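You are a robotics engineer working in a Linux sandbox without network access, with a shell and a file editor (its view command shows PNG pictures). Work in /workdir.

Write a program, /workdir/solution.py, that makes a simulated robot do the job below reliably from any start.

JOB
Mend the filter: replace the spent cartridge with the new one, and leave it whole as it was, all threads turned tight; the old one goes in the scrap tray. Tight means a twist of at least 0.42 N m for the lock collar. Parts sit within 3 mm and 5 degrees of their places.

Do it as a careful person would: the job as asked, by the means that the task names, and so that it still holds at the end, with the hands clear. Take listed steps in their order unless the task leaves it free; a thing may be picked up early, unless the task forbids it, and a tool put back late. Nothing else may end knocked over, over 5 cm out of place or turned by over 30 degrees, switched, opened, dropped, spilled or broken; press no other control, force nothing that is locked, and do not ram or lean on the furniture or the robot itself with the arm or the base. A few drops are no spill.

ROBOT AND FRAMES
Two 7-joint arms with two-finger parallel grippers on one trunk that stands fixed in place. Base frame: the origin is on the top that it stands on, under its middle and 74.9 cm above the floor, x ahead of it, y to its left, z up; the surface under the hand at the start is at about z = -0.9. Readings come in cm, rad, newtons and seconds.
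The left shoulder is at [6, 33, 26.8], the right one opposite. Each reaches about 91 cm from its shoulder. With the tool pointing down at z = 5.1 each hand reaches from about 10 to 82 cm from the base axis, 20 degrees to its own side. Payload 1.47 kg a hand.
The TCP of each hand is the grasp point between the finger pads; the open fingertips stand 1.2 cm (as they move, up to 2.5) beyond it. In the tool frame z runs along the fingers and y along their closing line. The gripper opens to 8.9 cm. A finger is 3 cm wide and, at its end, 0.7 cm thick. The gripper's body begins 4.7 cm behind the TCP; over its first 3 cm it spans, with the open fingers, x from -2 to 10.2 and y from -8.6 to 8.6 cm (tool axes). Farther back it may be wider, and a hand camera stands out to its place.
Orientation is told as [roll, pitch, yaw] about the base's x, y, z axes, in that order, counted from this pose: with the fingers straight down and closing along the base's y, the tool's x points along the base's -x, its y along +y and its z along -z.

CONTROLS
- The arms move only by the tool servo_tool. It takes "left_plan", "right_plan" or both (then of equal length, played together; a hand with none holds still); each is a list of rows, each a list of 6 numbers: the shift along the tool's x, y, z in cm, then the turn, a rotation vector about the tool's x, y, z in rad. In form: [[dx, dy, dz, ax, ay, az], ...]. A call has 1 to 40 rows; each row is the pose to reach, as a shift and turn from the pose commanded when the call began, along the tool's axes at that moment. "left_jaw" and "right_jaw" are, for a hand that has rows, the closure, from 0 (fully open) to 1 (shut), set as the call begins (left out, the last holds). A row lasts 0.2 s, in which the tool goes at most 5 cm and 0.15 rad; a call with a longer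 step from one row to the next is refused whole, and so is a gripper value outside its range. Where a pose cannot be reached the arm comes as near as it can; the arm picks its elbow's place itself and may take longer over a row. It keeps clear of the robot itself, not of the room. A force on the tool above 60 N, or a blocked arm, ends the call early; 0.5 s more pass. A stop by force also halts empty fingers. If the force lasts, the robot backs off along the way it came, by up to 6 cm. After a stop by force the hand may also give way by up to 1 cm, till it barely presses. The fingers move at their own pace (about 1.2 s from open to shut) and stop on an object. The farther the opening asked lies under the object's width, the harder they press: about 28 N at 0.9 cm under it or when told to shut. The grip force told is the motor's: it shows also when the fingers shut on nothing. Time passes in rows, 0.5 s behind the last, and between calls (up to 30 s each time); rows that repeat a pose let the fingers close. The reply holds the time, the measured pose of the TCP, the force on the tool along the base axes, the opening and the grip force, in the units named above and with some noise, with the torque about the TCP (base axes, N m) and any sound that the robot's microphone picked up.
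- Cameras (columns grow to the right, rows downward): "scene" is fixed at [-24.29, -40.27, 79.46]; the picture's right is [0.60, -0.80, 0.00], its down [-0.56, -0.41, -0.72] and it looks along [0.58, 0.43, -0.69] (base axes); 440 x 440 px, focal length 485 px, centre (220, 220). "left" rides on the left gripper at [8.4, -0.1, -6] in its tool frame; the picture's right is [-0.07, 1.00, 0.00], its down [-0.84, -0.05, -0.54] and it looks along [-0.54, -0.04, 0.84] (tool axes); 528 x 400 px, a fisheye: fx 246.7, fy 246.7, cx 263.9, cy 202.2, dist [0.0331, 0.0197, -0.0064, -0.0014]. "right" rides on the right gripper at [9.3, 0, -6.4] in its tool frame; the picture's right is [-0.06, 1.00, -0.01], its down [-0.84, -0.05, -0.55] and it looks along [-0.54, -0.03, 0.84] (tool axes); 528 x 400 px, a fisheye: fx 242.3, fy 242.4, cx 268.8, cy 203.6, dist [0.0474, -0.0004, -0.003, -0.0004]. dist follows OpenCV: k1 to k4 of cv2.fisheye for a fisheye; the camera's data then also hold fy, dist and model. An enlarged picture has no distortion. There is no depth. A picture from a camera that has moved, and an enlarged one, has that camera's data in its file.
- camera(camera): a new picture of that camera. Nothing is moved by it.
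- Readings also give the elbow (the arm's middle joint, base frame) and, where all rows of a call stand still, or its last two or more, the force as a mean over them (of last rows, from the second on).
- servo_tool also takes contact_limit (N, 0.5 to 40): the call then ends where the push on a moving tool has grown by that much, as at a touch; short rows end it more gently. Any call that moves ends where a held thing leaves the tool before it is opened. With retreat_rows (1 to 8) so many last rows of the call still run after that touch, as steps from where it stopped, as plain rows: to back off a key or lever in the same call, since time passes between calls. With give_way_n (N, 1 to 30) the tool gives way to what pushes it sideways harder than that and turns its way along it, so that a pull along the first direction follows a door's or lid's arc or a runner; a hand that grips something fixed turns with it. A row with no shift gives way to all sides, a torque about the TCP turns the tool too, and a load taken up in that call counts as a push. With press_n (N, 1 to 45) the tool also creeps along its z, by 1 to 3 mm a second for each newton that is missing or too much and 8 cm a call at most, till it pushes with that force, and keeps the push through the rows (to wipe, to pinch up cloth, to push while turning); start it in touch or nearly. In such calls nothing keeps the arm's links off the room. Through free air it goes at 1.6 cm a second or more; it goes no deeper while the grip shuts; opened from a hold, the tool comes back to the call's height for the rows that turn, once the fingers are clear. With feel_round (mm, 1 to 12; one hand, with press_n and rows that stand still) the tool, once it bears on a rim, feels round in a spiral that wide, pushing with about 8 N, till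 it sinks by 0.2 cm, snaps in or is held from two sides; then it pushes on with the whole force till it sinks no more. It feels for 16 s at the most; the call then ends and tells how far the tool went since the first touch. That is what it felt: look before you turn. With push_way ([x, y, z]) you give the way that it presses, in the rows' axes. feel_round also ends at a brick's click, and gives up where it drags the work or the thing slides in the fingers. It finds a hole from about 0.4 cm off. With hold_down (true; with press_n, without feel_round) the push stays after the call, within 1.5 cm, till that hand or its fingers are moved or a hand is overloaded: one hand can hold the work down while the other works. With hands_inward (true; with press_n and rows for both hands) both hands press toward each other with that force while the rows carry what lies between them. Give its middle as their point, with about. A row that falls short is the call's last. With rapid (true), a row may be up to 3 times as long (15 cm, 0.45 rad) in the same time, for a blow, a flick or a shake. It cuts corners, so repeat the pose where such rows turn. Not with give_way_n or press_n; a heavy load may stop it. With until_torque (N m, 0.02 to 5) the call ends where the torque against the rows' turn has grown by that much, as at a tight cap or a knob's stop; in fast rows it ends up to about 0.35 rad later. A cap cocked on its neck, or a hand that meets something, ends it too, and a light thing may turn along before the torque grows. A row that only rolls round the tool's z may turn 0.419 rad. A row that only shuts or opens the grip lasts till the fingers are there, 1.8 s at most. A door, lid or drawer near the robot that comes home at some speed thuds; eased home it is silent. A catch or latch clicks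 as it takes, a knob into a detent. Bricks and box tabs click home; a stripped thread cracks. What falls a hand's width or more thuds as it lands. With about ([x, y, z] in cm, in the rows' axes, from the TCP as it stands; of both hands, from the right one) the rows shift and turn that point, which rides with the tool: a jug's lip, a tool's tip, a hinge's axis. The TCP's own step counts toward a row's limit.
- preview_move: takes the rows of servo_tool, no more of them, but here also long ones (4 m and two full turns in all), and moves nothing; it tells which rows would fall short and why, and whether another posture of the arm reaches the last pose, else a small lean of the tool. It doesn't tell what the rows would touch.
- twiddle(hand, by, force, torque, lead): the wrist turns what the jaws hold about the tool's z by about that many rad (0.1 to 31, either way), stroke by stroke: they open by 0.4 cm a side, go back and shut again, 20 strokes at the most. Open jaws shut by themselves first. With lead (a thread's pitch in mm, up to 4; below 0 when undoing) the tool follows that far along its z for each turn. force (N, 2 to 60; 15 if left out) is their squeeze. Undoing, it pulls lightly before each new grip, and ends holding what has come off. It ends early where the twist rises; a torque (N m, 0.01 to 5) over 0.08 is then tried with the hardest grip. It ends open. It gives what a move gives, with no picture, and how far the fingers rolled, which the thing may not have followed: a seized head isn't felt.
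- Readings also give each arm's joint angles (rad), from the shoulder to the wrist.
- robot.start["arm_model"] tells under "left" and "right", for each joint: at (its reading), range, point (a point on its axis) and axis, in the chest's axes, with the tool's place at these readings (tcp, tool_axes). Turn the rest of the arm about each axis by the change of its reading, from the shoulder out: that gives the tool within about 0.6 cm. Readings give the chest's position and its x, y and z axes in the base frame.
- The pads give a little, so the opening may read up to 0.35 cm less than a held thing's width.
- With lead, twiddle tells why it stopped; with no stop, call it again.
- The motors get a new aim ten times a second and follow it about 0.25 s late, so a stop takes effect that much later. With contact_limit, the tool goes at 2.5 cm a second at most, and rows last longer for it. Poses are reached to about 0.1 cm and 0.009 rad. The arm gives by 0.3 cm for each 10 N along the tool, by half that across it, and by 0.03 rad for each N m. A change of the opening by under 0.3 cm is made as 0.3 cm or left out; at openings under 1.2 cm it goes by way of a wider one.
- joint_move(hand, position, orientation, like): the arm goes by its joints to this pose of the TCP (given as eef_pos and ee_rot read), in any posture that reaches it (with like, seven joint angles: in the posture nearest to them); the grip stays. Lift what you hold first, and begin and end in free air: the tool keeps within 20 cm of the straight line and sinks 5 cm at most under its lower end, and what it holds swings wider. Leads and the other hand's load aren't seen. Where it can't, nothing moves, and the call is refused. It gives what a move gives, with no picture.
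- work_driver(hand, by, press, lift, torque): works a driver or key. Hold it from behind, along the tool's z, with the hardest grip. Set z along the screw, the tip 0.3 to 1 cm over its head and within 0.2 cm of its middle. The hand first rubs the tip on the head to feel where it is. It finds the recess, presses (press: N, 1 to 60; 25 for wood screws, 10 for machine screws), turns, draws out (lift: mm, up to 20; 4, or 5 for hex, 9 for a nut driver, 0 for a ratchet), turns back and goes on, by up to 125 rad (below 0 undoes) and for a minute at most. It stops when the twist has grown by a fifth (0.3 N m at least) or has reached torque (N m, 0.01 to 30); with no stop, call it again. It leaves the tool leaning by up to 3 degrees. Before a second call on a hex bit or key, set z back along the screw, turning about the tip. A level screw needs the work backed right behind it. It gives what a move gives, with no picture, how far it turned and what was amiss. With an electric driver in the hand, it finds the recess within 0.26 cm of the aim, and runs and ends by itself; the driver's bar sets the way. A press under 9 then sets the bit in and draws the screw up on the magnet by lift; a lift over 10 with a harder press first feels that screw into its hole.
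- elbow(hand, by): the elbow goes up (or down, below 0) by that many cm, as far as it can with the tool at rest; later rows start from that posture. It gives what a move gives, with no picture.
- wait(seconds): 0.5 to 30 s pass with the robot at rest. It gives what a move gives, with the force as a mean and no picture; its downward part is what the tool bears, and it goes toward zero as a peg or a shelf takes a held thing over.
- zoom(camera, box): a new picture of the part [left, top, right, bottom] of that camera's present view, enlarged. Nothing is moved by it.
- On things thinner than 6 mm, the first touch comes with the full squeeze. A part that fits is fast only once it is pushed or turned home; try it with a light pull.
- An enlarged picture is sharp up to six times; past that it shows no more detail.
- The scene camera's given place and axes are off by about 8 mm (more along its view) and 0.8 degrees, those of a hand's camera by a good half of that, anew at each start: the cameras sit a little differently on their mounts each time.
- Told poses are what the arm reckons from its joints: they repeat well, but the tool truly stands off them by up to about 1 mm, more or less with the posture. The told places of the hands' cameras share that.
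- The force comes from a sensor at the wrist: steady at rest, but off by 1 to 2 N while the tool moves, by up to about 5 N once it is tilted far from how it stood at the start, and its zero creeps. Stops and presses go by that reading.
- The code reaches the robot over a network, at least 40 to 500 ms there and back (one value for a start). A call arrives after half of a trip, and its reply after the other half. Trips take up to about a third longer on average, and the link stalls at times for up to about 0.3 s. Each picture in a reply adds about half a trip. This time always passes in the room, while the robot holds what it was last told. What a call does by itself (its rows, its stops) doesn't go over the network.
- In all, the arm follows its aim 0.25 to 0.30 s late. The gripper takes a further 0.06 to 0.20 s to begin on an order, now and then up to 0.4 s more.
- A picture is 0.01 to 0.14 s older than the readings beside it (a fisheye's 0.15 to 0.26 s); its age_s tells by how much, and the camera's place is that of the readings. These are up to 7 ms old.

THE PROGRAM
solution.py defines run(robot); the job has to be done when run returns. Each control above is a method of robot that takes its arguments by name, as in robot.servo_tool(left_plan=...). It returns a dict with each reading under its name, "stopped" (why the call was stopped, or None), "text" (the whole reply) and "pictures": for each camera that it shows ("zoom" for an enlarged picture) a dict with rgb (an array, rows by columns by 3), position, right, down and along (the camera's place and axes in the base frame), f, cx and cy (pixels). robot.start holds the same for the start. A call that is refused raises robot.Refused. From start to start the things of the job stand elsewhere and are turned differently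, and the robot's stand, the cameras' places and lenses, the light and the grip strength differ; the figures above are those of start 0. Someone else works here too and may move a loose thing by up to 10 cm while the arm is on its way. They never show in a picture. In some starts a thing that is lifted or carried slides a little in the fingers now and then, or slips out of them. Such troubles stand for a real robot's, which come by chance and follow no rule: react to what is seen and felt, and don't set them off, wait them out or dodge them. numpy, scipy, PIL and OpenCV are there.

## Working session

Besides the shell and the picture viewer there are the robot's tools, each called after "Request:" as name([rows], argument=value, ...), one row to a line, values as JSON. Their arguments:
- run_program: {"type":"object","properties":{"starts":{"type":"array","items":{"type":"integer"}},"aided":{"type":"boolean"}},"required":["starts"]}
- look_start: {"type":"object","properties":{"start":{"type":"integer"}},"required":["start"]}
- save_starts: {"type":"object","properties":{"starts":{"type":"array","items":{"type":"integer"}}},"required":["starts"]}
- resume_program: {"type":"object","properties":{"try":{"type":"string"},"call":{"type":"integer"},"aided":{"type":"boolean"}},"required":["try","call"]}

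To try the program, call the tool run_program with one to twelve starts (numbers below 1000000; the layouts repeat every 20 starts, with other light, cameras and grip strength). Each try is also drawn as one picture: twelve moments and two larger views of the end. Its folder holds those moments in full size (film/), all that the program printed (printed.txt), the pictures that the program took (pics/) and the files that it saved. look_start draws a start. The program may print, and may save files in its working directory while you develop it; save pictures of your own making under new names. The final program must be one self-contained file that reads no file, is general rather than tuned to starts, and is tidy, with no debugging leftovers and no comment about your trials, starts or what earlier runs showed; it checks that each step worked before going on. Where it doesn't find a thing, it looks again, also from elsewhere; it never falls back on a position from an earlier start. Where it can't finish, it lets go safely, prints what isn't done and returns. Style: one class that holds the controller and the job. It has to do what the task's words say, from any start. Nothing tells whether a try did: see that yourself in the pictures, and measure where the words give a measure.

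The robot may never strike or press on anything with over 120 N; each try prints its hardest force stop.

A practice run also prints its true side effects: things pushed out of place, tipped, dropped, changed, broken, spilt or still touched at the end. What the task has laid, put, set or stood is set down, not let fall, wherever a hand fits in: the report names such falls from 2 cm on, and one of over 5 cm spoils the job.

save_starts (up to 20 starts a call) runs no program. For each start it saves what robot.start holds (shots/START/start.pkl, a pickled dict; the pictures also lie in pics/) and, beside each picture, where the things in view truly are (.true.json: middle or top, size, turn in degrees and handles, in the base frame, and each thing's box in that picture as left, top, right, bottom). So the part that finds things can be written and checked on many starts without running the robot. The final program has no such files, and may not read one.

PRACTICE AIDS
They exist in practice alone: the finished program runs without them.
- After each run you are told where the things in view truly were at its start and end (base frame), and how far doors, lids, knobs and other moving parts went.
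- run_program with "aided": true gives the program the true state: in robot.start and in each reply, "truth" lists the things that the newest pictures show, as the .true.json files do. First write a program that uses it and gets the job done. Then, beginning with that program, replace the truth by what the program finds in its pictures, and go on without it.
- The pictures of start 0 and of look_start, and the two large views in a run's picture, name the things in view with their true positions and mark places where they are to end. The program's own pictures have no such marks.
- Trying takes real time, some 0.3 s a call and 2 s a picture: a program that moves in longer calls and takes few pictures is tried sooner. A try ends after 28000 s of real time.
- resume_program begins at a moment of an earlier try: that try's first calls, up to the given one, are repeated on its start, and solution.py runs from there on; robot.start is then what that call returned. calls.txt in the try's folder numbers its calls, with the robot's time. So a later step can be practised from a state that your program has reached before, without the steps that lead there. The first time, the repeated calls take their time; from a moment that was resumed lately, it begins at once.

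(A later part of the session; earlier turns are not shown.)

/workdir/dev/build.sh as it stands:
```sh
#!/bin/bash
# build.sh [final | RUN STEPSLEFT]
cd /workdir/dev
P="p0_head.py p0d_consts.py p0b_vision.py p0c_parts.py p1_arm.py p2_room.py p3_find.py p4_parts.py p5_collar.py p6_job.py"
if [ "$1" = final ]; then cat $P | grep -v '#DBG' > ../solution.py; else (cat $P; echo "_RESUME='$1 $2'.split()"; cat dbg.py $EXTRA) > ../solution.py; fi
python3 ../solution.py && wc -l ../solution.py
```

```bash
cd /workdir && cat dev/p2_room.py dev/p3_find.py
```

```text
    # ---------------------------------------------------------------- keeping clear

    def height(self, over_table):
        """The z of a height on the filter."""
        return self.table + self.scale * over_table

    def room_around(self, points, ignore=()):
        """The distance of each point from the nearest known thing on the table."""
        pillars = list(PILLARS)
        if self.plate and "housing" not in ignore:
            pillars += [(*self.axis, 2.7 * self.scale, self.height(5.2)), (*self.axis, 3.5 * self.scale, self.height(2.0))]
        for name, (foot, axis) in self.parts.items():
            if name != self.held and name not in ignore:
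                for height, radius, _ in SHAPE[name]:
                    x, y, z = foot + height * axis
                    pillars.append((x, y, radius * self.scale, z + radius * np.linalg.norm(axis[:2])))
        pillars = np.array(pillars)
        aside = np.linalg.norm(points[:, None, :2] - pillars[:, :2], axis=2) - pillars[:, 2]
        room = np.maximum(aside, points[:, 2:] - pillars[:, 3]).min(axis=1)
        for name, box in (("plate", self.plate), ("tray", self.tray)):
            if box and name not in ignore:
                room = np.minimum(room, np.maximum(beyond(box, points), points[:, 2] - box["top"]))
        if self.leaflet:
            offset = points - self.leaflet["point"]
            room = np.minimum(room, np.max([offset @ self.leaflet["normal"] - 1.0, points[:, 2] - 29.0,
                                            np.abs(offset @ self.leaflet["level"]) - self.leaflet["half"]], axis=0))
        return room

    def finger_balls(self, gap=None):
        half = (self.reading("finger_gap") if gap is None else gap) / 2
        return [(0.0, side * (half + out), z, radius) for side in (1, -1)
                for out, z, radius in ((0.0, 1.0, 1.5), (0.6, -1.2, 1.7), (1.6, -3.4, 1.9))]

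    def clearance(self, pose, gap=None, ignore=()):
        """The least distance between the hand at a pose, with what it holds, and the things on the table."""
        balls = self.finger_balls(gap)
        if self.held:
            foot, axis = self.hold
            balls += [(*(foot + (height + 0.7 * radius) * axis), radius * self.scale) for height, radius, _ in SHAPE[self.held]]
        balls = np.r_[HAND, balls]
        return (self.room_around(pose[:3] + balls[:, :3] @ axes_of(pose).T, ignore) - balls[:, 3]).min()

    def wrist(self, pose):
        """The way from the shoulder to the wrist at a pose."""
        return pose[:3] - WRIST * axes_of(pose)[:, 2] - np.r_[SHOULDER[self.hand], SHOULDER_HEIGHT]

    def span(self, pose):
        """The distance from the shoulder to the forearm's end, which lies beside the wrist, at a pose."""
        way, along = self.wrist(pose), axes_of(pose)[:, 2]
        return np.hypot(way @ along, np.linalg.norm(np.cross(way, along)) - WRIST_OFFSET)

    def in_reach(self, pose, spare=0.0):
        """Whether the arm is long enough for a pose, can fold to it, and has no need to go round the trunk."""
        inward = -SIDE[self.hand] * bearing(self.wrist(pose))
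        return ARM_FOLDED + spare < self.span(pose) < ARM_STRETCHED - spare and inward < 1.47

    def has_failed(self, pose):
        """Whether the hand has been unable to get to a pose like this."""
        return any(np.linalg.norm((pose - other) * [0.2, 0.2, 0.0, 3.0, 5.0]) < 1.0 for other in self.unreached)

    def merit(self, pose, gap, ignore=()):
        """How good a pose is: within reach, with room, the arm not cramped and the hand turned no more than need be."""
        room, ahead = self.clearance(pose, gap, ignore), bearing(pose[:2] - SHOULDER[self.hand])
        strain = (0.1 * abs(pose[3] - self.azimuth[self.hand]) + 10.0 * max(abs(pose[3] - ahead) - 2.4, 0.0)
                  + 0.03 * max(25.0 - np.linalg.norm(self.wrist(pose)[:2]), 0.0) ** 2)
        return min(room, 3.0, 3.0 * room) + 10.0 * self.in_reach(pose) - 5.0 * self.has_failed(pose) - strain

    def azimuths_at(self, place, step):
        """The azimuths that the hand can take with ease over a place."""
        return bearing(place[:2] - SHOULDER[self.hand]) + np.arange(-2.1, 2.15, step)

    def best_pose(self, place, point, gap, ignore=(), attitudes=((None, UPRIGHT, 0.0),)):
        """The best pose that puts a point of the tool at a place.

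        The hand takes one of the attitudes (azimuth, lean, cost), where None stands for any azimuth."""
        easy = self.azimuths_at(place, 0.15)
        choices = [(pose_at(place, azimuth, lean, point), cost) for wanted, lean, cost in attitudes
                   for azimuth in (easy if wanted is None else [nearest_turn(wanted, easy.mean())])]
        return max(choices, key=lambda choice: self.merit(choice[0], gap, ignore) - choice[1])[0]

    def lifted_to(self, pose, level):
        """The pose raised to a level, and drawn toward the shoulder as far as the arm's reach asks."""
        lifted = raised(pose, max(level - pose[2], 0.0))
        excess = self.span(lifted) - ARM_STRETCHED
        lifted[:2] += max(excess, 0.0) * heading(bearing(SHOULDER[self.hand] - pose[:2]))
        return lifted

    def way_to(self, goal):
        """The corners of a way to a pose, level in between and as low as is clear; and the least clearance on it.

        A hand that leans back is stood upright for a wide turn, lest the wrist swing past the shoulder."""
        start, way, most = self.pose(), None, -np.inf
        stations = [start, goal]
        if min(start[4], goal[4]) < -0.1 and abs(goal[3] - start[3]) > 0.5:
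            stations[1:1] = np.r_[start[:4], UPRIGHT], np.r_[goal[:4], UPRIGHT]
        for level in np.arange(min(max(start[2], goal[2]), HIGH), HIGH + 1.0):
            corners = [self.lifted_to(pose, level) for pose in stations]
            room = min(self.clearance(pose) for ends in zip(corners, corners[1:]) for pose in line(*ends, 1.5))
            if room > most + 0.2:
                way, most = corners, room
            if most > 2.5:
                break
        return way + [self.lifted_to(goal, goal[2])], min(most, self.clearance(goal))

    def travel(self, goal, **options):
        """Goes to a pose, feeling its way if there is little room. Tells whether it got there."""
        goal = np.asarray(goal, float)
        for _ in range(3):
            self.raise_elbow()
            corners, room = self.way_to(goal)
            if room < 0.4: self.log("! TIGHT", room, self.clearance(goal))  #DBG
            if corners[0][2] > max(goal[2], self.pose()[2]) + 12: self.log("! HIGH", corners[0][2])  #DBG
            if self.move(*corners, step=2.5 if self.held else 4.0, **options, **({"contact_limit": 10} if room < 0.4 else {})):
                return True
            if self.state["stopped"]:
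                break
        self.unreached.append(goal)
        return False

    def free_places(self, step, keep_off=None):
        """The places on the table with the most room for a part and the hand, off a range of azimuths; nearest first."""
        places = plan_grid(self.axis, 30.0, step).reshape(-1, 2)
        feet, offsets = np.c_[places, np.full(len(places), self.table)], places - self.axis
        away = np.linalg.norm(offsets, axis=1)
        margins = [self.room_around(feet + UP, ["housing", "plate"]), away - 5.0, 45.0 - np.abs(places[:, 1])]
        for hand in {"right", self.hand}:
            reach = np.linalg.norm(places - SHOULDER[hand], axis=1)
            margins += [reach - 15.0, 72.0 - reach, (places - SHOULDER[hand]) @ heading(0.27 * SIDE[hand]) + 9.5]
        if keep_off is not None:
            swept = np.vstack([radius * heading(keep_off).T for radius in (8.0, 16.0)])
            margins.append(np.linalg.norm(offsets[:, None] - swept, axis=2).min(axis=1) - 2.0)
        room = np.min(margins, axis=0).clip(max=9.5)
        return [feet[index] for index in np.argsort(0.1 * away - room) if room[index] > room.max() - 3.0]

    def turning_place(self, keep_off):
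        """A free place, and an azimuth at which the hand can lean there both ahead and back."""
        def worst(choice):
            foot, azimuth = choice
            return min(self.merit(pose_at(foot + 1.8 * UP, azimuth, lean, PINCH), FULL_GAP) for lean in (AHEAD, BACK))

        return max(((foot, azimuth) for foot in self.free_places(5.0, keep_off) for azimuth in self.azimuths_at(foot, 0.3)), key=worst)

    # ---------------------------------------------------------------- finding things

    def lookouts(self):
        """Leads the hand from one high viewpoint to the next."""
        for x, y, azimuth in ((28, -22, 2.9), (25, -5, 3.1), (25, 12, 3.3), (36, 14, 1.6), (42, 0, 0.4), (38, -20, -0.8)):
            self.travel([x, -SIDE[self.hand] * y, HIGH, -SIDE[self.hand] * azimuth, UPRIGHT], rest=2)
            yield

    def survey(self):
        """Finds the leaflet and the tray. Gives the places where the filter may be, likeliest first."""
        views = []
        for _ in self.lookouts():
            views.append(self.photograph())
            if len(views) >= 3:
                self.leaflet, self.tray = find_leaflet(views), outline_tray(views, self.table)
                places = find_plates(views)
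                places = places[(self.room_around(np.c_[places, np.zeros(len(places))], ["tray"]) > 6.0) & (places[:, 0] > 10.0)]
                if len(places) and self.leaflet and self.tray:
                    break
        return places[:3]

    def feel_top(self, expected):
        """The z of what stands on the filter's axis, felt with the shut fingertips."""
        above = self.best_pose(np.r_[self.axis, expected + 3.0], FINGERTIP * UP, 0.0)
        self.travel(above)
        self.set_gap(0.0)
        self.move(raised(above, -6.0), step=0.3, contact_limit=3)
        top = self.measured()[0][2] - FINGERTIP
        self.move(above)
        self.log("  top", top - expected)  #DBG
        return top

    def measure_filter(self, near):
        """Finds the filter's axis and size, the table's height and the camera's error. Tells whether it is there."""
        views = []
        for azimuth, along, across, z, lean in ((2.9, 0, 0, 25, 0), (1.9, 6, 0, 23, 0), (0.9, -3, 0, 27, 0),
                                                (-0.2, -2, 7, 23, 0), (-1.2, 0, -8, 24, 0), (-1.2, 12, 0, 20, 0.5)):
            place = near + along * heading(azimuth) + across * heading(azimuth + np.pi / 2)
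            self.travel([*place, z, azimuth, lean], rest=2)
            views.append(self.photograph(np.r_[near, 0.0], 9.0))
        plate, sightings = match_rivets(views, near)
        if len(sightings) < 8:
            return False
        plate, _, agreeing = fit_plate(plate, sightings)
        if agreeing >= 7:
            self.set_plate(plate)
            plate, self.mount_error[self.hand], agreeing = fit_plate(plate, sightings, self.feel_top(self.height(FILTER_HEIGHT)))
            self.set_plate(plate)
        self.log("plate", plate, self.mount_error[self.hand], agreeing, len(sightings))  #DBG
        return agreeing >= 7

    def set_plate(self, plate):
        self.fitted = plate  #DBG
        self.axis, self.table, self.scale = plate[:2], plate[2], plate[4]
        self.plate = {"middle": self.axis, "turn": plate[3], "half": PLATE_HALF * self.scale,
                      "floor": self.height(PLATE_HEIGHT), "top": self.height(RIVET_HEIGHT)}
        self.parts[BOWL] = self.seat_of(BOWL)

    def seat_of(self, name):
        """The foot and axis of a part that sits in the filter."""
        return np.r_[self.axis, self.height(SEAT[name])], self.scale * UP

    def open_table(self, view, name):
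        """Which pixels show where a part may be, and not the fingers, the room or things of a like colour."""
        ignore = [name, "tray"] + ["plate"] * (name in (SCREEN, SPENT))
        rows, columns = view["rgb"].shape[:2]
        pixels = np.dstack(np.meshgrid(np.arange(2, columns, 4), np.arange(2, rows, 4)))
        flat = pixels.reshape(-1, 2)
        free = np.linalg.norm(on_level(view, flat, self.table)[:, :2] - self.axis, axis=1) < 55.0
        for z in (0.0, 2.0, 4.0, 7.0, 10.0, 13.0):
            free &= self.room_around(on_level(view, flat, self.table + z), ignore) > 0.5
        place, axes = view["tool"]
        for *middle, radius in self.finger_balls():
            free &= np.linalg.norm(np.cross(rays(view, flat), place + axes @ middle - view["position"]), axis=1) > radius + 0.5
        return cv2.resize(free.reshape(pixels.shape[:2]).astype(np.float32), (columns, rows))

    def resting(self, name, slope, values):
        """The feet and axes of a part on the table whose axis has a slope, for each [x, y, azimuth] of its band."""
        axes = self.scale * np.c_[np.cos(slope) * heading(values[:, -1]).T, np.full(len(values), np.sin(slope))]
        lowest = self.scale * (SHAPE[name][:, :2] @ [np.sin(slope), -np.cos(slope)]).min()
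        ground = np.full(len(values), self.table)
        for box in filter(None, (self.plate, self.tray)):
            ground[beyond(box, values) < 0.0] = box["floor"]
        return np.c_[values[:, :2] - BAND[name] * axes[:, :2], ground - lowest], axes

    def fit_loose(self, view, name, places=()):
        """The best match in a view for a part on the table, standing or lying: its score, foot and axis."""
        mask, free = colour_mask(view, name), self.open_table(view, name)
        patches = colour_patches(view, mask * free, self.height(2.5))
        searches = [(np.pi / 2, place[:2]) for place in [*places, *patches]]
        searches += [(-0.1 if name == BOWL else 0.0, np.r_[place[:2], turn * np.pi / 2]) for place in patches for turn in range(4)]
        mask = np.minimum(mask, 0.5 + free)
        fits = [fit_part(view, mask, SHAPE[name], functools.partial(self.resting, name, slope), start) for slope, start in searches]
        self.fits = fits  #DBG
        fits = [fit for fit in fits if self.room_around(fit[1][None], [*SHAPE, "tray", "plate"])[0] > 0.5]
        best = max(fits, key=lambda fit: fit[0], default=(-1.0, None, None))
        self.log("  fit", name, len(self.views) - 1, *best)  #DBG
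        return best

    def spot(self, name):
        """Looks for a loose part from where the hand is: where it was last, then all around."""
        def confirm(foot, axis):
            view = self.photograph(foot + GRIP[name] * axis)
            score, *place = self.fit_loose(view, name, [foot])
            if score > LIKELY:
                self.parts[name] = turned_right(view, *place) if name == SCREEN else tuple(place)
                if name == SCREEN: self.log("  bore", turned_right.last, self.parts[name][1])  #DBG
            return score > LIKELY

        if name in self.parts and confirm(*self.parts[name]):
            return True
        score, *place = self.fit_loose(self.photograph(), name)
        return score > 0.03 and confirm(*place)

    def spot_tray(self):
        tray = outline_tray([self.photograph()], self.table)
        self.log("  tray", tray)  #DBG
        self.tray = tray or self.tray
        return tray is not None

    def search(self, look):
        """Looks from where the hand is, then from each lookout, till the look finds its thing."""
        return look() or any(look() for _ in self.lookouts())

    def seek(self, name):
        return self.search(lambda: self.spot(name))

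    def find(self, name):
        if not self.seek(name):
            raise RuntimeError(f"the {name} wasn't found")

    def find_tray(self):
        if not self.search(self.spot_tray):
            raise RuntimeError("the scrap tray wasn't found")

    def is_seated(self, name):
        return np.linalg.norm(self.parts[name][0][:2] - self.axis) < 1.0

    def assembly(self):
        """The names of the filter's fixed parts and of those that sit in it."""
        return ["housing", "plate", *filter(self.is_seated, self.parts)]
```

```bash
cd /workdir && cat dev/p4_parts.py dev/p5_collar.py dev/p6_job.py
```

```text
    # ---------------------------------------------------------------- handling parts

    def opening_for(self, name):
        return WIDTH[name] * self.scale + 2.6

    def grip_for(self, name):
        """The pose that grips a part. On a fallen one the hand leans if there is room, to turn it up by a quarter turn."""
        foot, axis = self.parts[name]
        place, ignore = foot + GRIP[name] * axis, self.assembly() if self.is_seated(name) else [name]
        if axis[2] < -0.5:
            attitudes = [(None, AHEAD, 0.0), (None, UPRIGHT, 3.0)]
        elif axis[2] < 0.5:
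            place[2] = max(place[2], self.table + 1.8)
            attitudes = [(bearing(way), lean, cost) for way in (axis, -axis) for lean, cost in ((UPRIGHT, 2.5), (SLANTED, 3.0))]
            if name != SPENT:
                attitudes += [(bearing(axis), AHEAD, 0.0), (bearing(-axis), BACK, 0.5)]
        else:
            attitudes = [(None, UPRIGHT, 0.0), (None, SLANTED, 3.0)]
        if name == SPENT and not self.in_reach(np.r_[self.tray["middle"], self.height(6.0), 0.0, UPRIGHT]):
            attitudes = [attitude for attitude in attitudes if attitude[1] == SLANTED]
        return self.best_pose(place, PINCH, self.opening_for(name), ignore, attitudes)

    def approach(self, name):
        """Brings the open hand over a part, also if that has moved. Gives the pose that grips it."""
        over = (SHAPE[name][-1, 0] - GRIP[name]) * self.scale + 3.2
        for _ in range(6):
            if not self.is_seated(name):
                self.fetch(name)
            foot, axis = self.parts[name]
            viewpoint = raised(self.grip_for(name), over)
            viewpoint[4] *= axis[2] > 0.5
            self.travel(viewpoint, gap=self.opening_for(name), rest=2)
            if not self.is_seated(name):
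                self.find(name)
            grip = self.grip_for(name)
            if np.linalg.norm(self.parts[name][0] - foot) < 1.5 and self.travel(raised(grip, over)):
                return grip
        raise RuntimeError(f"the hand doesn't get over the {name}")

    def squeeze(self, name):
        """Shuts the fingers, and tells whether the part is between them."""
        width = WIDTH[name] * self.scale
        return abs(self.set_gap(width - 1.0) - width) < 0.5

    def pick(self, name):
        """Grips a part and lifts it. Tells whether the hand holds it."""
        grip = self.approach(name)
        above, seated = self.pose(), self.is_seated(name)
        if not (self.move(grip, step=0.5, contact_limit=5) and self.squeeze(name)):
            self.log("! MISSED", name, self.pose() - grip, self.reading("finger_gap"))  #DBG
            self.unreached.append(grip)
            self.set_gap(self.opening_for(name))
            self.move(above)
            if seated:
                self.seek(name)
            return False
        (foot, axis), (place, axes) = self.parts[name], self.measured()
        self.held, self.hold = name, np.array([foot - place, axis]) @ axes * [1.0, 0.0, 1.0]
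        self.setting_lean = SETTING_LEAN[grip[4]]
        self.note("gripped")  #DBG
        loose, clear = raised(grip, 1.5), raised(grip, CLEAR[name] * self.scale if seated else 2.5)
        self.play(line(grip, loose, 0.25) + line(loose, clear, 0.75) + [clear])
        return self.holding()

    def holding(self):
        """Tells whether the part is still between the fingers. One that has slipped out is taken to be below them."""
        name = self.held
        if not self.squeeze(name):
            self.note("LOST")  #DBG
            self.held, self.parts[name] = None, (np.r_[self.pose()[:2], self.table], self.scale * UP)
            if self.is_seated(name):
                self.parts[name] = self.seat_of(name)
            self.set_gap(self.opening_for(name))
        return self.held is not None

    def setting_pose(self, foot, ignore=(), azimuth=None):
        """The pose that stands the held part with its foot on a place."""
        height = GRIP[self.held]
        return self.best_pose(foot + height * self.scale * UP, self.hold[0] + height * self.hold[1],
                              self.opening_for(self.held), ignore, [(azimuth, self.setting_lean, 0.0)])

    def carry(self, pose):
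        """Takes the held part along to a pose. Tells whether it got there."""
        self.note("carry")  #DBG
        arrived = self.travel(pose, rest=2)
        self.note("carried")  #DBG
        return self.holding() and arrived

    def lower(self, down):
        """Goes down, gently from just over a pose, till the held part bears on something. Tells whether it is still held."""
        near = raised(down, 1.5)
        self.play(line(self.pose(), near, 0.4) + line(near, raised(down, -3.5), 0.15), contact_limit=3)
        self.note("lowered")  #DBG
        self.log("  left", self.pose()[2] - down[2])  #DBG
        return self.holding()

    def release(self):
        """Lets go of the held part and lifts the hand off it."""
        name, self.held = self.held, None
        place, axes = self.measured()
        self.parts[name] = place + axes @ self.hold[0], axes @ self.hold[1]
        self.set_gap(self.opening_for(name))
        self.move(raised(self.pose(), (SHAPE[name][-1, 0] - GRIP[name]) * self.scale + 4.0), step=2.0, rest=2)
        self.photograph(self.parts[name][0] + 2.5 * UP)  #DBG

    def set_down(self, down, over):
        if not (self.carry(raised(down, over)) and self.lower(down)):
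            return False
        self.release()
        return True

    def park(self, keep_off=None):
        """Sets the held part on a free place; a fallen one where there is room to turn it up."""
        if self.hold[1, 2] < -0.7 * self.scale and self.setting_lean in (UPRIGHT, SLANTED):
            foot, azimuth = self.free_places(1.5, keep_off)[0], None
        else:
            foot, azimuth = self.turning_place(keep_off)
        return self.set_down(self.setting_pose(foot, azimuth=azimuth), 4.0)

    def scrap(self):
        """Sets the spent cartridge in the tray, and checks by sight that the tray is round it."""
        def in_tray():
            return self.setting_pose(np.r_[self.tray["middle"], self.tray["floor"]], ["tray"])

        def is_inside():
            foot, axis = self.parts[SPENT]
            return beyond(self.tray, foot + GRIP[SPENT] * axis) < -1.5

        placed = False
        if self.carry(raised(in_tray(), 9.0)):
            self.find_tray()
            placed = self.set_down(in_tray(), 5.0) if self.in_reach(in_tray(), -2.0) else self.park()
        if self.held:
            return False
        self.find_tray()
        if not (placed and is_inside()):
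            self.seek(SPENT)
        return is_inside()

    def press_home(self, down):
        """Presses the held part down while it finds its way, and eases off. Tells whether it has entered its seat."""
        def press(force, **options):
            self.play([self.pose()] * 20, press_n=force, **options)
            self.log("  pressed", force, self.pose() - down, self.reading("force"))  #DBG
            return (self.pose()[2] - down[2]) / self.scale

        left = press(6, give_way_n=1)
        if 0.0 < left - ENTERED[self.held] < 0.6:
            left = press(8, feel_round=6)
        for force in (25, 42):
            if self.held == NEW and 0.1 < left < ENTERED[NEW]:
                left = press(force, give_way_n=1)
        return press(2, give_way_n=1) < ENTERED[self.held]

    def insert(self):
        """Puts the held part in its seat, and checks its height by touch. Held amiss, it is parked to be gripped anew."""
        name = self.held
        down = self.setting_pose(self.seat_of(name)[0], self.assembly())
        above = raised(down, CLEAR[name] * self.scale)
        if self.hold[1, 2] < -0.95 * self.scale:
            if not (self.carry(above) and self.lower(down)):
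                return False
            if self.press_home(down):
                self.note("seated")  #DBG
                self.release()
                self.parts[name] = self.seat_of(name)
                top = self.height(SEAT[name] + SHAPE[name][-1, 0])
                return abs(self.feel_top(top) - top) < 0.2
            self.move(raised(above, 2.0), step=0.5)
        self.park()
        return False

    def fetch(self, name):
        """Has the left hand bring back a part that has rolled out of the right one's reach."""
        if self.hand == "right" and self.parts[name][0][1] > 5.0 and not self.in_reach(self.grip_for(name)):
            self.travel([*READY, HIGH, self.pose()[3], UPRIGHT])
            self.hand = "left"
            self.log("! FETCH", name)  #DBG
            self.shift(name, self.park)
            self.get_ready()

    def shift(self, name, put):
        """Takes a part and puts it away, as often as it needs."""
        if not any((self.held or self.pick(name)) and put() for _ in range(8)):
            raise RuntimeError(f"the {name} couldn't be put in its place")

    # ---------------------------------------------------------------- the lock collar

    def collar_pose(self, azimuth, rise, back=0.0):
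        """The pose with the pads on the collar, which stands higher than tight by the rise; or drawn back from it."""
        middle = np.r_[self.axis + self.collar_offset, self.height(COLLAR_HEIGHT) + rise]
        return pose_at(middle, azimuth, COLLAR_LEAN, PAD + back * UP)

    def sweep(self, ignore=()):
        """The longest run of azimuths through which the hand can swing round the collar."""
        def clear(azimuth):
            poses = [self.collar_pose(azimuth, rise, back) for rise, back in ((0.0, 0.0), (0.0, 3.0), (11.0, 3.0))]
            return all(self.clearance(pose, FULL_GAP, [*ignore, *self.assembly()]) > 1.5
                       and self.in_reach(pose, 3.0) and not self.has_failed(pose) for pose in poses)

        azimuths = bearing(self.axis - SHOULDER[self.hand]) + np.arange(-2.7, 2.75, 0.1)
        runs, count = ndimage.label([clear(azimuth) for azimuth in azimuths])
        return max((azimuths[runs == number][:18] for number in range(1, count + 1)), key=len, default=azimuths[:0])

    def reach_collar(self, rise):
        """Brings the open fingers round the collar at the low end of their sweep. Gives the sweep's ends."""
        while len(sweep := self.sweep()) >= 4:
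            self.log("sweep", np.degrees(sweep[[0, -1]]).round())  #DBG
            above, before, on = (self.collar_pose(sweep[0], *pair) for pair in ((11.0, 3.0), (rise, 3.0), (rise, 0.0)))
            if self.travel(above, gap=FULL_GAP) and self.move(before, on, step=0.5, contact_limit=8):
                self.raise_elbow()
                return sweep[0], sweep[-1]
            self.unreached.append(on)
            self.move(self.lifted_to(self.pose(), above[2]), step=2.0)
        raise RuntimeError("there is no room to turn the collar")

    def grip_collar(self):
        """Shuts the fingers on the collar. It draws the hand to its middle, which tells the axis better."""
        before = self.measured()[0]
        if abs(self.set_gap(0.0) - COLLAR_WIDTH * self.scale) > 0.45:
            raise RuntimeError("the fingers missed the collar")
        place, axes = self.measured()
        self.collar_offset += 0.5 * ((place - before) @ axes[:, 1]) * axes[:2, 1]

    def let_collar_go(self):
        self.set_gap(COLLAR_WIDTH * self.scale + 1.5)

    def swing(self, end, rises, **options):
        """Swings the hand round the filter's axis to an azimuth, from one rise to another."""
        start = self.pose()[3]
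        pairs = np.linspace([start, rises[0]], [end, rises[1]], int(abs(end - start) / 0.13) + 2)
        return self.play([self.collar_pose(*pair) for pair in pairs], **options)

    def leave_collar(self):
        self.set_gap(FULL_GAP)
        self.move(*(self.collar_pose(self.pose()[3], rise, 3.0) for rise in (1.0, 11.0)), step=2.0)

    def twist(self):
        """The torque on the hand about the filter's axis, in N m."""
        lever = (self.measured()[0] - np.r_[self.axis, 0.0]) / 100.0
        return self.reading("ft_torque")[2] + np.cross(lever, self.reading("force"))[2]

    def collar_is_free(self):
        """Tells whether the gripped collar is off its thread, by how far it follows a light pull."""
        pose = self.pose()
        self.move(raised(pose, 0.4), step=0.2, rest=2)
        followed, pull = self.measured()[0][2] - pose[2], -self.reading("force")[2]
        self.move(pose, rest=1)
        pull += self.reading("force")[2]
        self.log("  pull", pull, followed, self.collar_offset, self.reading("force"), self.reading("joint angles"))  #DBG
        return followed > 0.28 and pull < 3.0

    def unscrew(self):
        """Turns the collar off its thread, and notes the turn that this surely took."""
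        rise, turned = 0.0, 0.0
        low, high = self.reach_collar(rise)
        while turned < 40.0:
            higher = rise + PITCH * (high - low) / (2 * np.pi)
            self.grip_collar()
            if not self.swing(high, (rise, higher)):
                high = self.pose()[3]
                if high < low + 0.25:
                    break
            if self.collar_is_free():
                self.leave_collar()
                self.loose_turn = max(self.loose_turn, turned)
                return
            rise, turned = min(higher, self.scale), turned + high - low
            self.let_collar_go()
            self.swing(low, (higher, rise))
            self.raise_elbow()
        raise RuntimeError("the collar doesn't come off")

    def idle_twist(self, low, high, rise):
        """Swings the open hand through its sweep. Gives the twist that the sensor reads unloaded, by the azimuth."""
        azimuths, twists = np.linspace(low, high, 5), []
        for azimuth in azimuths:
            self.swing(azimuth, (rise, rise))
            twists.append(self.twist())
        self.log("  idle", np.array(twists))  #DBG
        return functools.partial(np.interp, xp=azimuths, fp=twists)

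    def screw_on(self):
        """Screws the collar on: quickly through the turn known to be loose, then feeling the twist. Gives the turn."""
        rise, turned, loose, firm_steps = 0.9 * self.scale, 0.0, self.loose_turn, 0
        low, high = self.reach_collar(rise)
        while turned < 40.0:
            azimuth, twist, idle = high, 0.0, self.idle_twist(low, high, rise)
            self.grip_collar()
            self.log("  stroke", turned, self.twist(), self.reading("force"), self.reading("finger_gap"))  #DBG
            while azimuth > low + 0.01:
                step = min(azimuth - low, max(loose - 0.7 - turned, 0.06 if twist < 0.15 else 0.02))
                lower = max(rise - PITCH * step / (2 * np.pi), 0.0)
                guard = {"until_torque": 0.4 + max(float(idle(low) - idle(high)), 0.0)} if step > 0.1 else {}
                if not self.swing(azimuth - step, (rise, lower), **guard):
                    step, loose = max(azimuth - self.pose()[3], 0.01), 0.0
                azimuth, turned, rise = azimuth - step, turned + step, lower
                twist = self.twist() - idle(azimuth)
                firm_steps += twist > FIRM
                self.log("    ", turned, twist)  #DBG
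                if firm_steps > (1 if twist > TIGHT else 5):
                    self.log("  tight", turned, twist, self.reading("force"))  #DBG
                    self.leave_collar()
                    return turned
            self.let_collar_go()
            self.raise_elbow()
        raise RuntimeError("the collar doesn't come tight")
    # ---------------------------------------------------------------- the job

    def get_ready(self):
        """Parks the left hand aside and lifts the right one."""
        for self.hand, place, turned_back in (("left", ASIDE, -2.0), ("right", READY, 0.0)):
            pose = self.pose()
            self.move(raised(pose, max(HIGH - pose[2], 0.0)), [*place, HIGH, turned_back if pose[3] < 0 else 2.8, UPRIGHT])

    def look_around(self):
        for _ in range(2):
            self.table, self.plate, self.parts, self.mount_error[self.hand] = 0.0, None, {}, np.zeros(6)
            if any(self.measure_filter(place) for place in self.survey()):
                break
        else:
            raise RuntimeError("the filter wasn't found")
        if not self.tray:
            self.find_tray()
        self.find(NEW)

    def make_room(self):
        """Stands the new cartridge elsewhere if it is in the way of the hand that turns the collar."""
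        if len(self.sweep()) < min(13, len(self.sweep([NEW]))):
            self.shift(NEW, lambda: self.park(self.sweep([NEW])))

    def take_bowl_off(self):
        """Looks again at what may have been moved, then stands the bowl on a free place."""
        self.search(self.spot_tray)
        self.seek(NEW)
        self.parts[SPENT], self.parts[SCREEN] = self.seat_of(SPENT), self.seat_of(SCREEN)
        self.shift(BOWL, self.park)

    def lock(self):
        """Screws the collar tight. If it binds long before the thread's end, it is undone and started again."""
        for _ in range(3):
            if self.screw_on() > 10.0:
                return
            self.unscrew()
        raise RuntimeError("the collar binds on its thread")

    def withdraw(self):
        """Sets down what the hand still holds, opens it and lifts it clear."""
        for _ in range(3):
            if self.held:
                self.park()
        if not self.held:
            self.set_gap(FULL_GAP)
            pose = self.pose()
            pose[:3] -= 3.0 * axes_of(pose)[:, 2]
            self.move(pose, self.lifted_to(pose, 30.0), step=2.0)
        self.photograph()  #DBG

    def mend(self):
        steps = [("get the hands ready", self.get_ready),
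                 ("find the filter and the new cartridge", self.look_around),
                 ("make room round the filter", self.make_room),
                 ("unscrew the lock collar", self.unscrew),
                 ("take the bowl off", self.take_bowl_off),
                 ("take the screen off", lambda: self.shift(SCREEN, self.park)),
                 ("put the spent cartridge in the scrap tray", lambda: self.shift(SPENT, self.scrap)),
                 ("put the new cartridge in", lambda: self.shift(NEW, self.insert)),
                 ("put the screen back", lambda: self.shift(SCREEN, self.insert)),
                 ("put the bowl back", lambda: self.shift(BOWL, self.insert)),
                 ("screw the lock collar tight", self.lock)]
        steps = self.resume(steps)  #DBG
        try:
            while steps:
                self.checkpoint(steps)  #DBG
                steps[0][1]()
                steps.pop(0)
        except (RuntimeError, self.robot.Refused) as error:
            print(f"Stopped: {error}. Not done: {'; '.join(words for words, _ in steps)}.")
        with contextlib.suppress(self.robot.Refused):
            self.withdraw()


def run(robot):
    FilterMender(robot).mend()
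```

```bash
cd /workdir && cat dev/t6.py dev/u2.py dev/x3.py dev/dbg.py dev/sum2.py dev/sum.py
```

```text
exec(open('/workdir/dev/util.py').read()); exec(open('/workdir/dev/u2.py').read())
cal=pickle.load(open('/workdir/dev/cal.pkl','rb'))
for s,V,T,touch in data():
    p,e=cal[s]; n=np.array(T['new cartridge']['centre'][:2])
    m=mender(dict(parts={},leaflet=find_leaflet(V[:3]),tray=outline_tray(V[:3],p[2]),held=None,hold=None,plate=p,gap=8.9)); m.set_plate(p)
    m.parts[NEW]=(np.r_[n,p[2]],UP*p[4])
    a,b=m.sweep(),m.sweep([NEW]); f=m.free_place(b); m.parts[NEW]=(np.r_[f,p[2]],UP*p[4]); c=m.sweep()
    print(s,[np.degrees(x[[0,-1]]).round() if len(x) else None for x in (a,b,c)],len(a),len(b),len(c),f)
import pickle,glob,numpy as np,cv2,sys,os,json
np.set_printoptions(precision=2, suppress=True, linewidth=220)
exec(''.join(open('/workdir/dev/'+f).read() for f in "p0_head.py p0d_consts.py p0b_vision.py p0c_parts.py p1_arm.py p2_room.py p3_find.py p4_parts.py p5_collar.py p6_job.py".split()))
def views(run):
    V=pickle.load(open(f'/workdir/runs/{run}/views.pkl','rb'))
    F=[(f,json.load(open(f))) for f in sorted(glob.glob(f'/workdir/runs/{run}/pics/*[tm].json'),key=lambda f:int(os.path.basename(f).split('_')[0])) if '/000_' not in f]
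    for v in V:
        while np.abs(F[0][1]['position']-v['told'][0]).max()>0.02 or abs(F[0][1]['f']-v['f'])>1: F.pop(0)
        v['run']=run; v['file']=F.pop(0)[0][:-4]+'png'
    return V
def load(v):
    f=v['file']
    return corrected(dict(v,rgb=cv2.imread(f)[...,::-1].copy()),v['err'])
def grid(ims,n,out='/workdir/pics/m.png',size=300):
    ims=[np.dstack([np.nan_to_num(i,nan=.5)*255]*3).clip(0,255).astype(np.uint8) if i.ndim==2 else i for i in ims]
    ims=[cv2.resize(np.pad(i,((0,max(0,i.shape[1]-i.shape[0])),(0,0),(0,0))),(size,size),interpolation=cv2.INTER_AREA) for i in ims]
    while len(ims)%n: ims.append(np.zeros_like(ims[0]))
    cv2.imwrite(out,np.vstack([np.hstack(ims[i:i+n]) for i in range(0,len(ims),n)])[...,::-1])
def mender(v):
    m=FilterMender.__new__(FilterMender); m.hand='right'; m.collar_offset=np.zeros(2); m.unreached=[]; m.parts=dict(v['parts']); m.leaflet=v['leaflet']; m.tray=v.get('tray'); m.held=v['held']; m.hold=v['hold']
    p=v['plate']; m.set_plate(p); m.parts=dict(v['parts']); m.log=lambda *a:None; m.views=[]; m.state={'right_finger_gap':v['gap']}
    return m
_play=FilterMender.play; _cp=FilterMender.checkpoint; _S={}
_P={9:.6,7:.2,6:.4,5:.4,4:.8,3:.5,2:.5}
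def _cp2(self,steps):
    st=len(steps); _cp(self,steps); rng=np.random.default_rng(int(abs(self.table*1e4))+st)
    _S['left']=rng.uniform(3,{9:15,7:30,6:28,5:25,4:22,3:28,2:32}[st]) if rng.random()<_P.get(st,0) else 1e9
    if st==1: raise RuntimeError('enough')
FilterMender.checkpoint=_cp2
def _p(self,path,**k):
    if self.held and 'press_n' not in k and k.get('contact_limit')!=3:
        d=np.cumsum(np.linalg.norm(np.diff([self.pose(),*path],axis=0)[:,:3],axis=1))
        if d[-1]>_S['left']:
            i=int(np.argmax(d>_S['left'])); _S['left']=1e9
            _play(self,path[:i+1],**k); self.log('! DROP',self.held,self.pose())
            _play(self,(list(path[i:i+4])+[path[-1]]*4)[:4] if np.random.default_rng(i).random()<.6 else [path[i]]*2,gap=WIDTH[self.held]*self.scale+1.0)
            self.state['stopped']='slipped'
            return False
        _S['left']-=d[-1]
    return _play(self,path,**k)
FilterMender.play=_p


import pickle as _pk, traceback as _tb
np.set_printoptions(precision=2, suppress=True, linewidth=220)
_TN = {NEW: "new cartridge", SPENT: "spent cartridge", SCREEN: "sediment screen", BOWL: "filter bowl"}
_M = []
class _Spy:
    def __init__(s, robot):
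        s._r = robot; s.start = robot.start; s.Refused = robot.Refused; s.T = {}; s.f = open("log.txt", "w"); s.t = 0; s.see(robot.start)
    def log(s, *a):
        print(f"[{s._r._n} {s.t:.0f}]", *[round(float(x), 2) if isinstance(x, (float, np.floating)) else x for x in a], file=s.f, flush=True)
    def see(s, r):
        s.t = r.get("t", s.t); s.fresh = set()
        for t in r.get("truth") or []:
            if "centre" not in t: continue
            o = s.T.get(t["name"]); s.fresh.add(t["name"])
            if o is None or np.linalg.norm(np.subtract(o["centre"], t["centre"])) > 0.15 or abs(o.get("tilt", 0) - t.get("tilt", 0)) > 1:
                s.log("      T", t["name"], t["centre"], "tilt", t.get("tilt"), t.get("foot_top_z"))
            if o is not None and np.linalg.norm(np.subtract(o["centre"], t["centre"])[:2]) > 0.6 and _M and t["name"] not in (_TN.get(_M[0].held), "lock collar"):
                s.log("! MOVED", t["name"], o["centre"], t["centre"], t.get("tilt"), "hand", _M[0].measured()[0])
            s.T[t["name"]] = t
        for l in r.get("text", "").split("\n"):
            if any(k in l for k in ("sound", "hear", "thud", "click", "crack", "slid", "slip")): s.log("      TEXT", l[:200])
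    def __getattr__(s, n):
        f = getattr(s._r, n)
        def call(**k):
            r = f(**k); s.see(r); return r
        return call
def _dump(self, view):
    v = dict(view, rgb=None, T={k: v for k, v in self.robot.T.items() if k in self.robot.fresh}, n=self.robot._r._n, held=self.held, hold=self.hold, parts=dict(self.parts), plate=getattr(self, "fitted", None), tray=self.tray, err=self.mount_error[self.hand], leaflet=self.leaflet, gap=self.reading("finger_gap"))
    self.views.append(v)
def _note(self, tag):
    place, axes = self.measured(); rel = None
    if self.held:
        self.photograph(place + axes @ (self.hold[0] + 2.5 * self.hold[1]), 6.0)
        t = self.robot.T.get(_TN[self.held])
        if t and _TN[self.held] in self.robot.fresh:
            rel = ((t["centre"] - place) @ axes - self.hold[0] - self.hold[1] * SHAPE[self.held][-1][0] / 2, t.get("tilt"))
    self.log("  ", tag, place, "F", self.reading("force"), "gap", self.reading("finger_gap"), self.reading("gripper_force"), "REL", rel)
def _checkpoint(self, steps):
    self.log("==", len(steps), steps[0][0], "call", self.robot._r._n - 1)
    _pk.dump({k: v for k, v in self.__dict__.items() if k != "robot"}, open(f"state{len(steps)}.pkl", "wb"))
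def _resume(self, steps):
    _M.append(self)
    if not _RESUME: return steps
    self.__dict__.update(_pk.load(open(f"/workdir/runs/{_RESUME[0]}/state{_RESUME[1]}.pkl", "rb")))
    return steps[-int(_RESUME[1]):]
if _RESUME:
    def _init(self, robot): self.robot = robot
    FilterMender.__init__ = _init
FilterMender.checkpoint = _checkpoint; FilterMender.resume = _resume
FilterMender.dump = _dump; FilterMender.note = _note; FilterMender.log = lambda self, *a: self.robot.log(*a); FilterMender.views = []
_run = run
def run(robot):
    spy = _Spy(robot)
    try: _run(spy)
    except Exception:
        spy.log(_tb.format_exc()); print(_tb.format_exc()[-600:])
    _pk.dump(FilterMender.views, open("views.pkl", "wb"))
import sys,glob
for d in sorted(glob.glob(f'/workdir/runs/{sys.argv[1]}*'),key=lambda d:int(d.split('start')[1])):
    o=d.split('start')[1]+': '
    for l in open(d+'/log.txt'):
        b=l.split(']',1)[-1].strip()
        if b.startswith('=='): o+=' |'+b.split()[1]
        for k,c in (('! DROP','D'),('! MISSED','m'),('! TIGHT','t'),('! FETCH','F'),('! HIGH','H'),('! MOVED','M'),('gripped','g'),('LOST','L'),('Traceback','!!!')):
            if b.startswith(k): o+=c
        if b.startswith('LOST') and 'REL (' in b: o+='('+b.split(',')[-1].strip()
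    print(o[:4]+o[o.index('|9'):])
import sys,glob,re,numpy as np
def nums(s): return [float(x) for x in re.findall(r'-?\d+\.?\d*(?:e-?\d+)?',s)]
for d in sorted(glob.glob(f'/workdir/runs/{sys.argv[1]}*'),key=lambda d:int(d.split('start')[1])):
    L=open(d+'/log.txt').read().split('\n'); out=[]; rel=0; fits=[]; tops=[]; pulls=[]
    for l in L:
        b=l.split(']',1)[-1].strip(); n=l.split(' ')[0][1:]
        if b.startswith('sweep'): out.append(b)
        if b.startswith('short') and 'TOUCH' not in b and not any('pressed' in x for x in L[L.index(l)+1:L.index(l)+2]): out.append(f'\n     {n} '+b[:230])
        if 'REL (' in b:
            r=nums(b.split('REL')[1])
            if max(abs(x) for x in r[:3])>0.3 or r[3]>2: out.append(f'\n     {n} {b.split()[0]} REL {r}')
        if b.startswith('tight'): out.append(b.split('[')[0])
        if b.startswith('top'): tops.append(nums(b)[0])
        if b.startswith('pull'): pulls.append(nums(b)[0])
        if b.startswith('fit'): fits.append(nums(b)[1])
        if b.startswith(('TEXT','LOST','Traceback','!')): out.append(f'\n     {n} '+b[:200])
    print(d.split('/')[-1],'elb',sum('elbow' in l for l in L),'pull',len(pulls),min(pulls[:-1],default=0),pulls[-1:],'tops',tops,'fits',fits,*out)
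```

```bash
cd /workdir && sed -i 's/f=m.free_place(b)/f=m.free_places(1.5,b)[0][:2]/' dev/t6.py && sed -i "s/m.hand='right'; m.collar_offset/m.hand='right'; m.azimuth={'right':0.0,'left':0.0}; m.collar_offset/" dev/u2.py && time python3 dev/t6.py && EXTRA=x3.py dev/build.sh
```

```text
20 [array([-35.,  34.]), array([-69.,  28.]), array([-69.,  28.])] 13 18 18 [20.74 10.14]
21 [array([34., 40.]), array([-92., -17.]), array([-92., -17.])] 2 14 14 [13.7  -9.12]
22 [array([-78.,  20.]), array([-78.,  20.]), array([-78.,  20.])] 18 18 18 [28.94 11.08]
23 [array([-107.,  -10.]), array([-107.,  -10.]), array([-107.,  -10.])] 18 18 18 [21.87 -5.42]
24 [array([20., 66.]), array([-100.,  -54.]), array([-100.,  -54.])] 9 9 9 [15.06 -8.55]
25 [array([-98., -18.]), array([-98., -18.]), array([-98., -18.])] 15 15 15 [14.57 -8.42]
26 [array([-93.,   4.]), array([-93.,   4.]), array([-93.,   4.])] 18 18 18 [15.94  5.53]
27 [None, array([-85.,  12.]), array([-85.,  12.])] 0 18 18 [ 28.05 -21.47]
28 [array([-89.,   8.]), array([-89.,   8.]), array([-89.,   8.])] 18 18 18 [16.79  2.82]
29 [array([137., 182.]), array([-93.,   5.]), array([-93.,   5.])] 9 18 18 [15.84 -8.28]
30 [array([ 90., 165.]), array([-105.,   -7.]), array([-105.,   -7.])] 14 18 18 [17.5   2.71]
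31 [array([-25.,  15.]), array([-94.,   4.]), array([-94.,   4.])] 8 18 18 [17.11 -3.59]
32 [array([ 8., 71.]), array([-107.,  -10.]), array([-107.,  -10.])] 12 18 18 [18.61 -5.67]
33 [array([-72.,  25.]), array([-101.,   -4.]), array([-101.,   -4.])] 18 18 18 [17.96 -4.49]
34 [array([-101.,   -3.]), array([-101.,   -3.]), array([-101.,   -3.])] 18 18 18 [41.87  3.7 ]
35 [array([37., 71.]), array([-84.,  14.]), array([-84.,  14.])] 7 18 18 [13.34 -8.22]
36 [array([133., 208.]), array([-102.,   -4.]), array([-102.,   -4.])] 14 18 18 [18.58 -4.47]
37 [array([-97.,   0.]), array([-97.,   0.]), array([-97.,   0.])] 18 18 18 [17.04  3.86]
38 [array([-31.,  -8.]), array([-77.,  -8.]), array([-77.,  -8.])] 5 13 13 [18.89 13.23]
39 [array([-7., 38.]), array([-88.,  10.]), array([-88.,  10.])] 9 18 18 [32.04 14.31]
1259 ../solution.py
real	0m9.817s
user	0m11.568s
sys	0m0.679s
```

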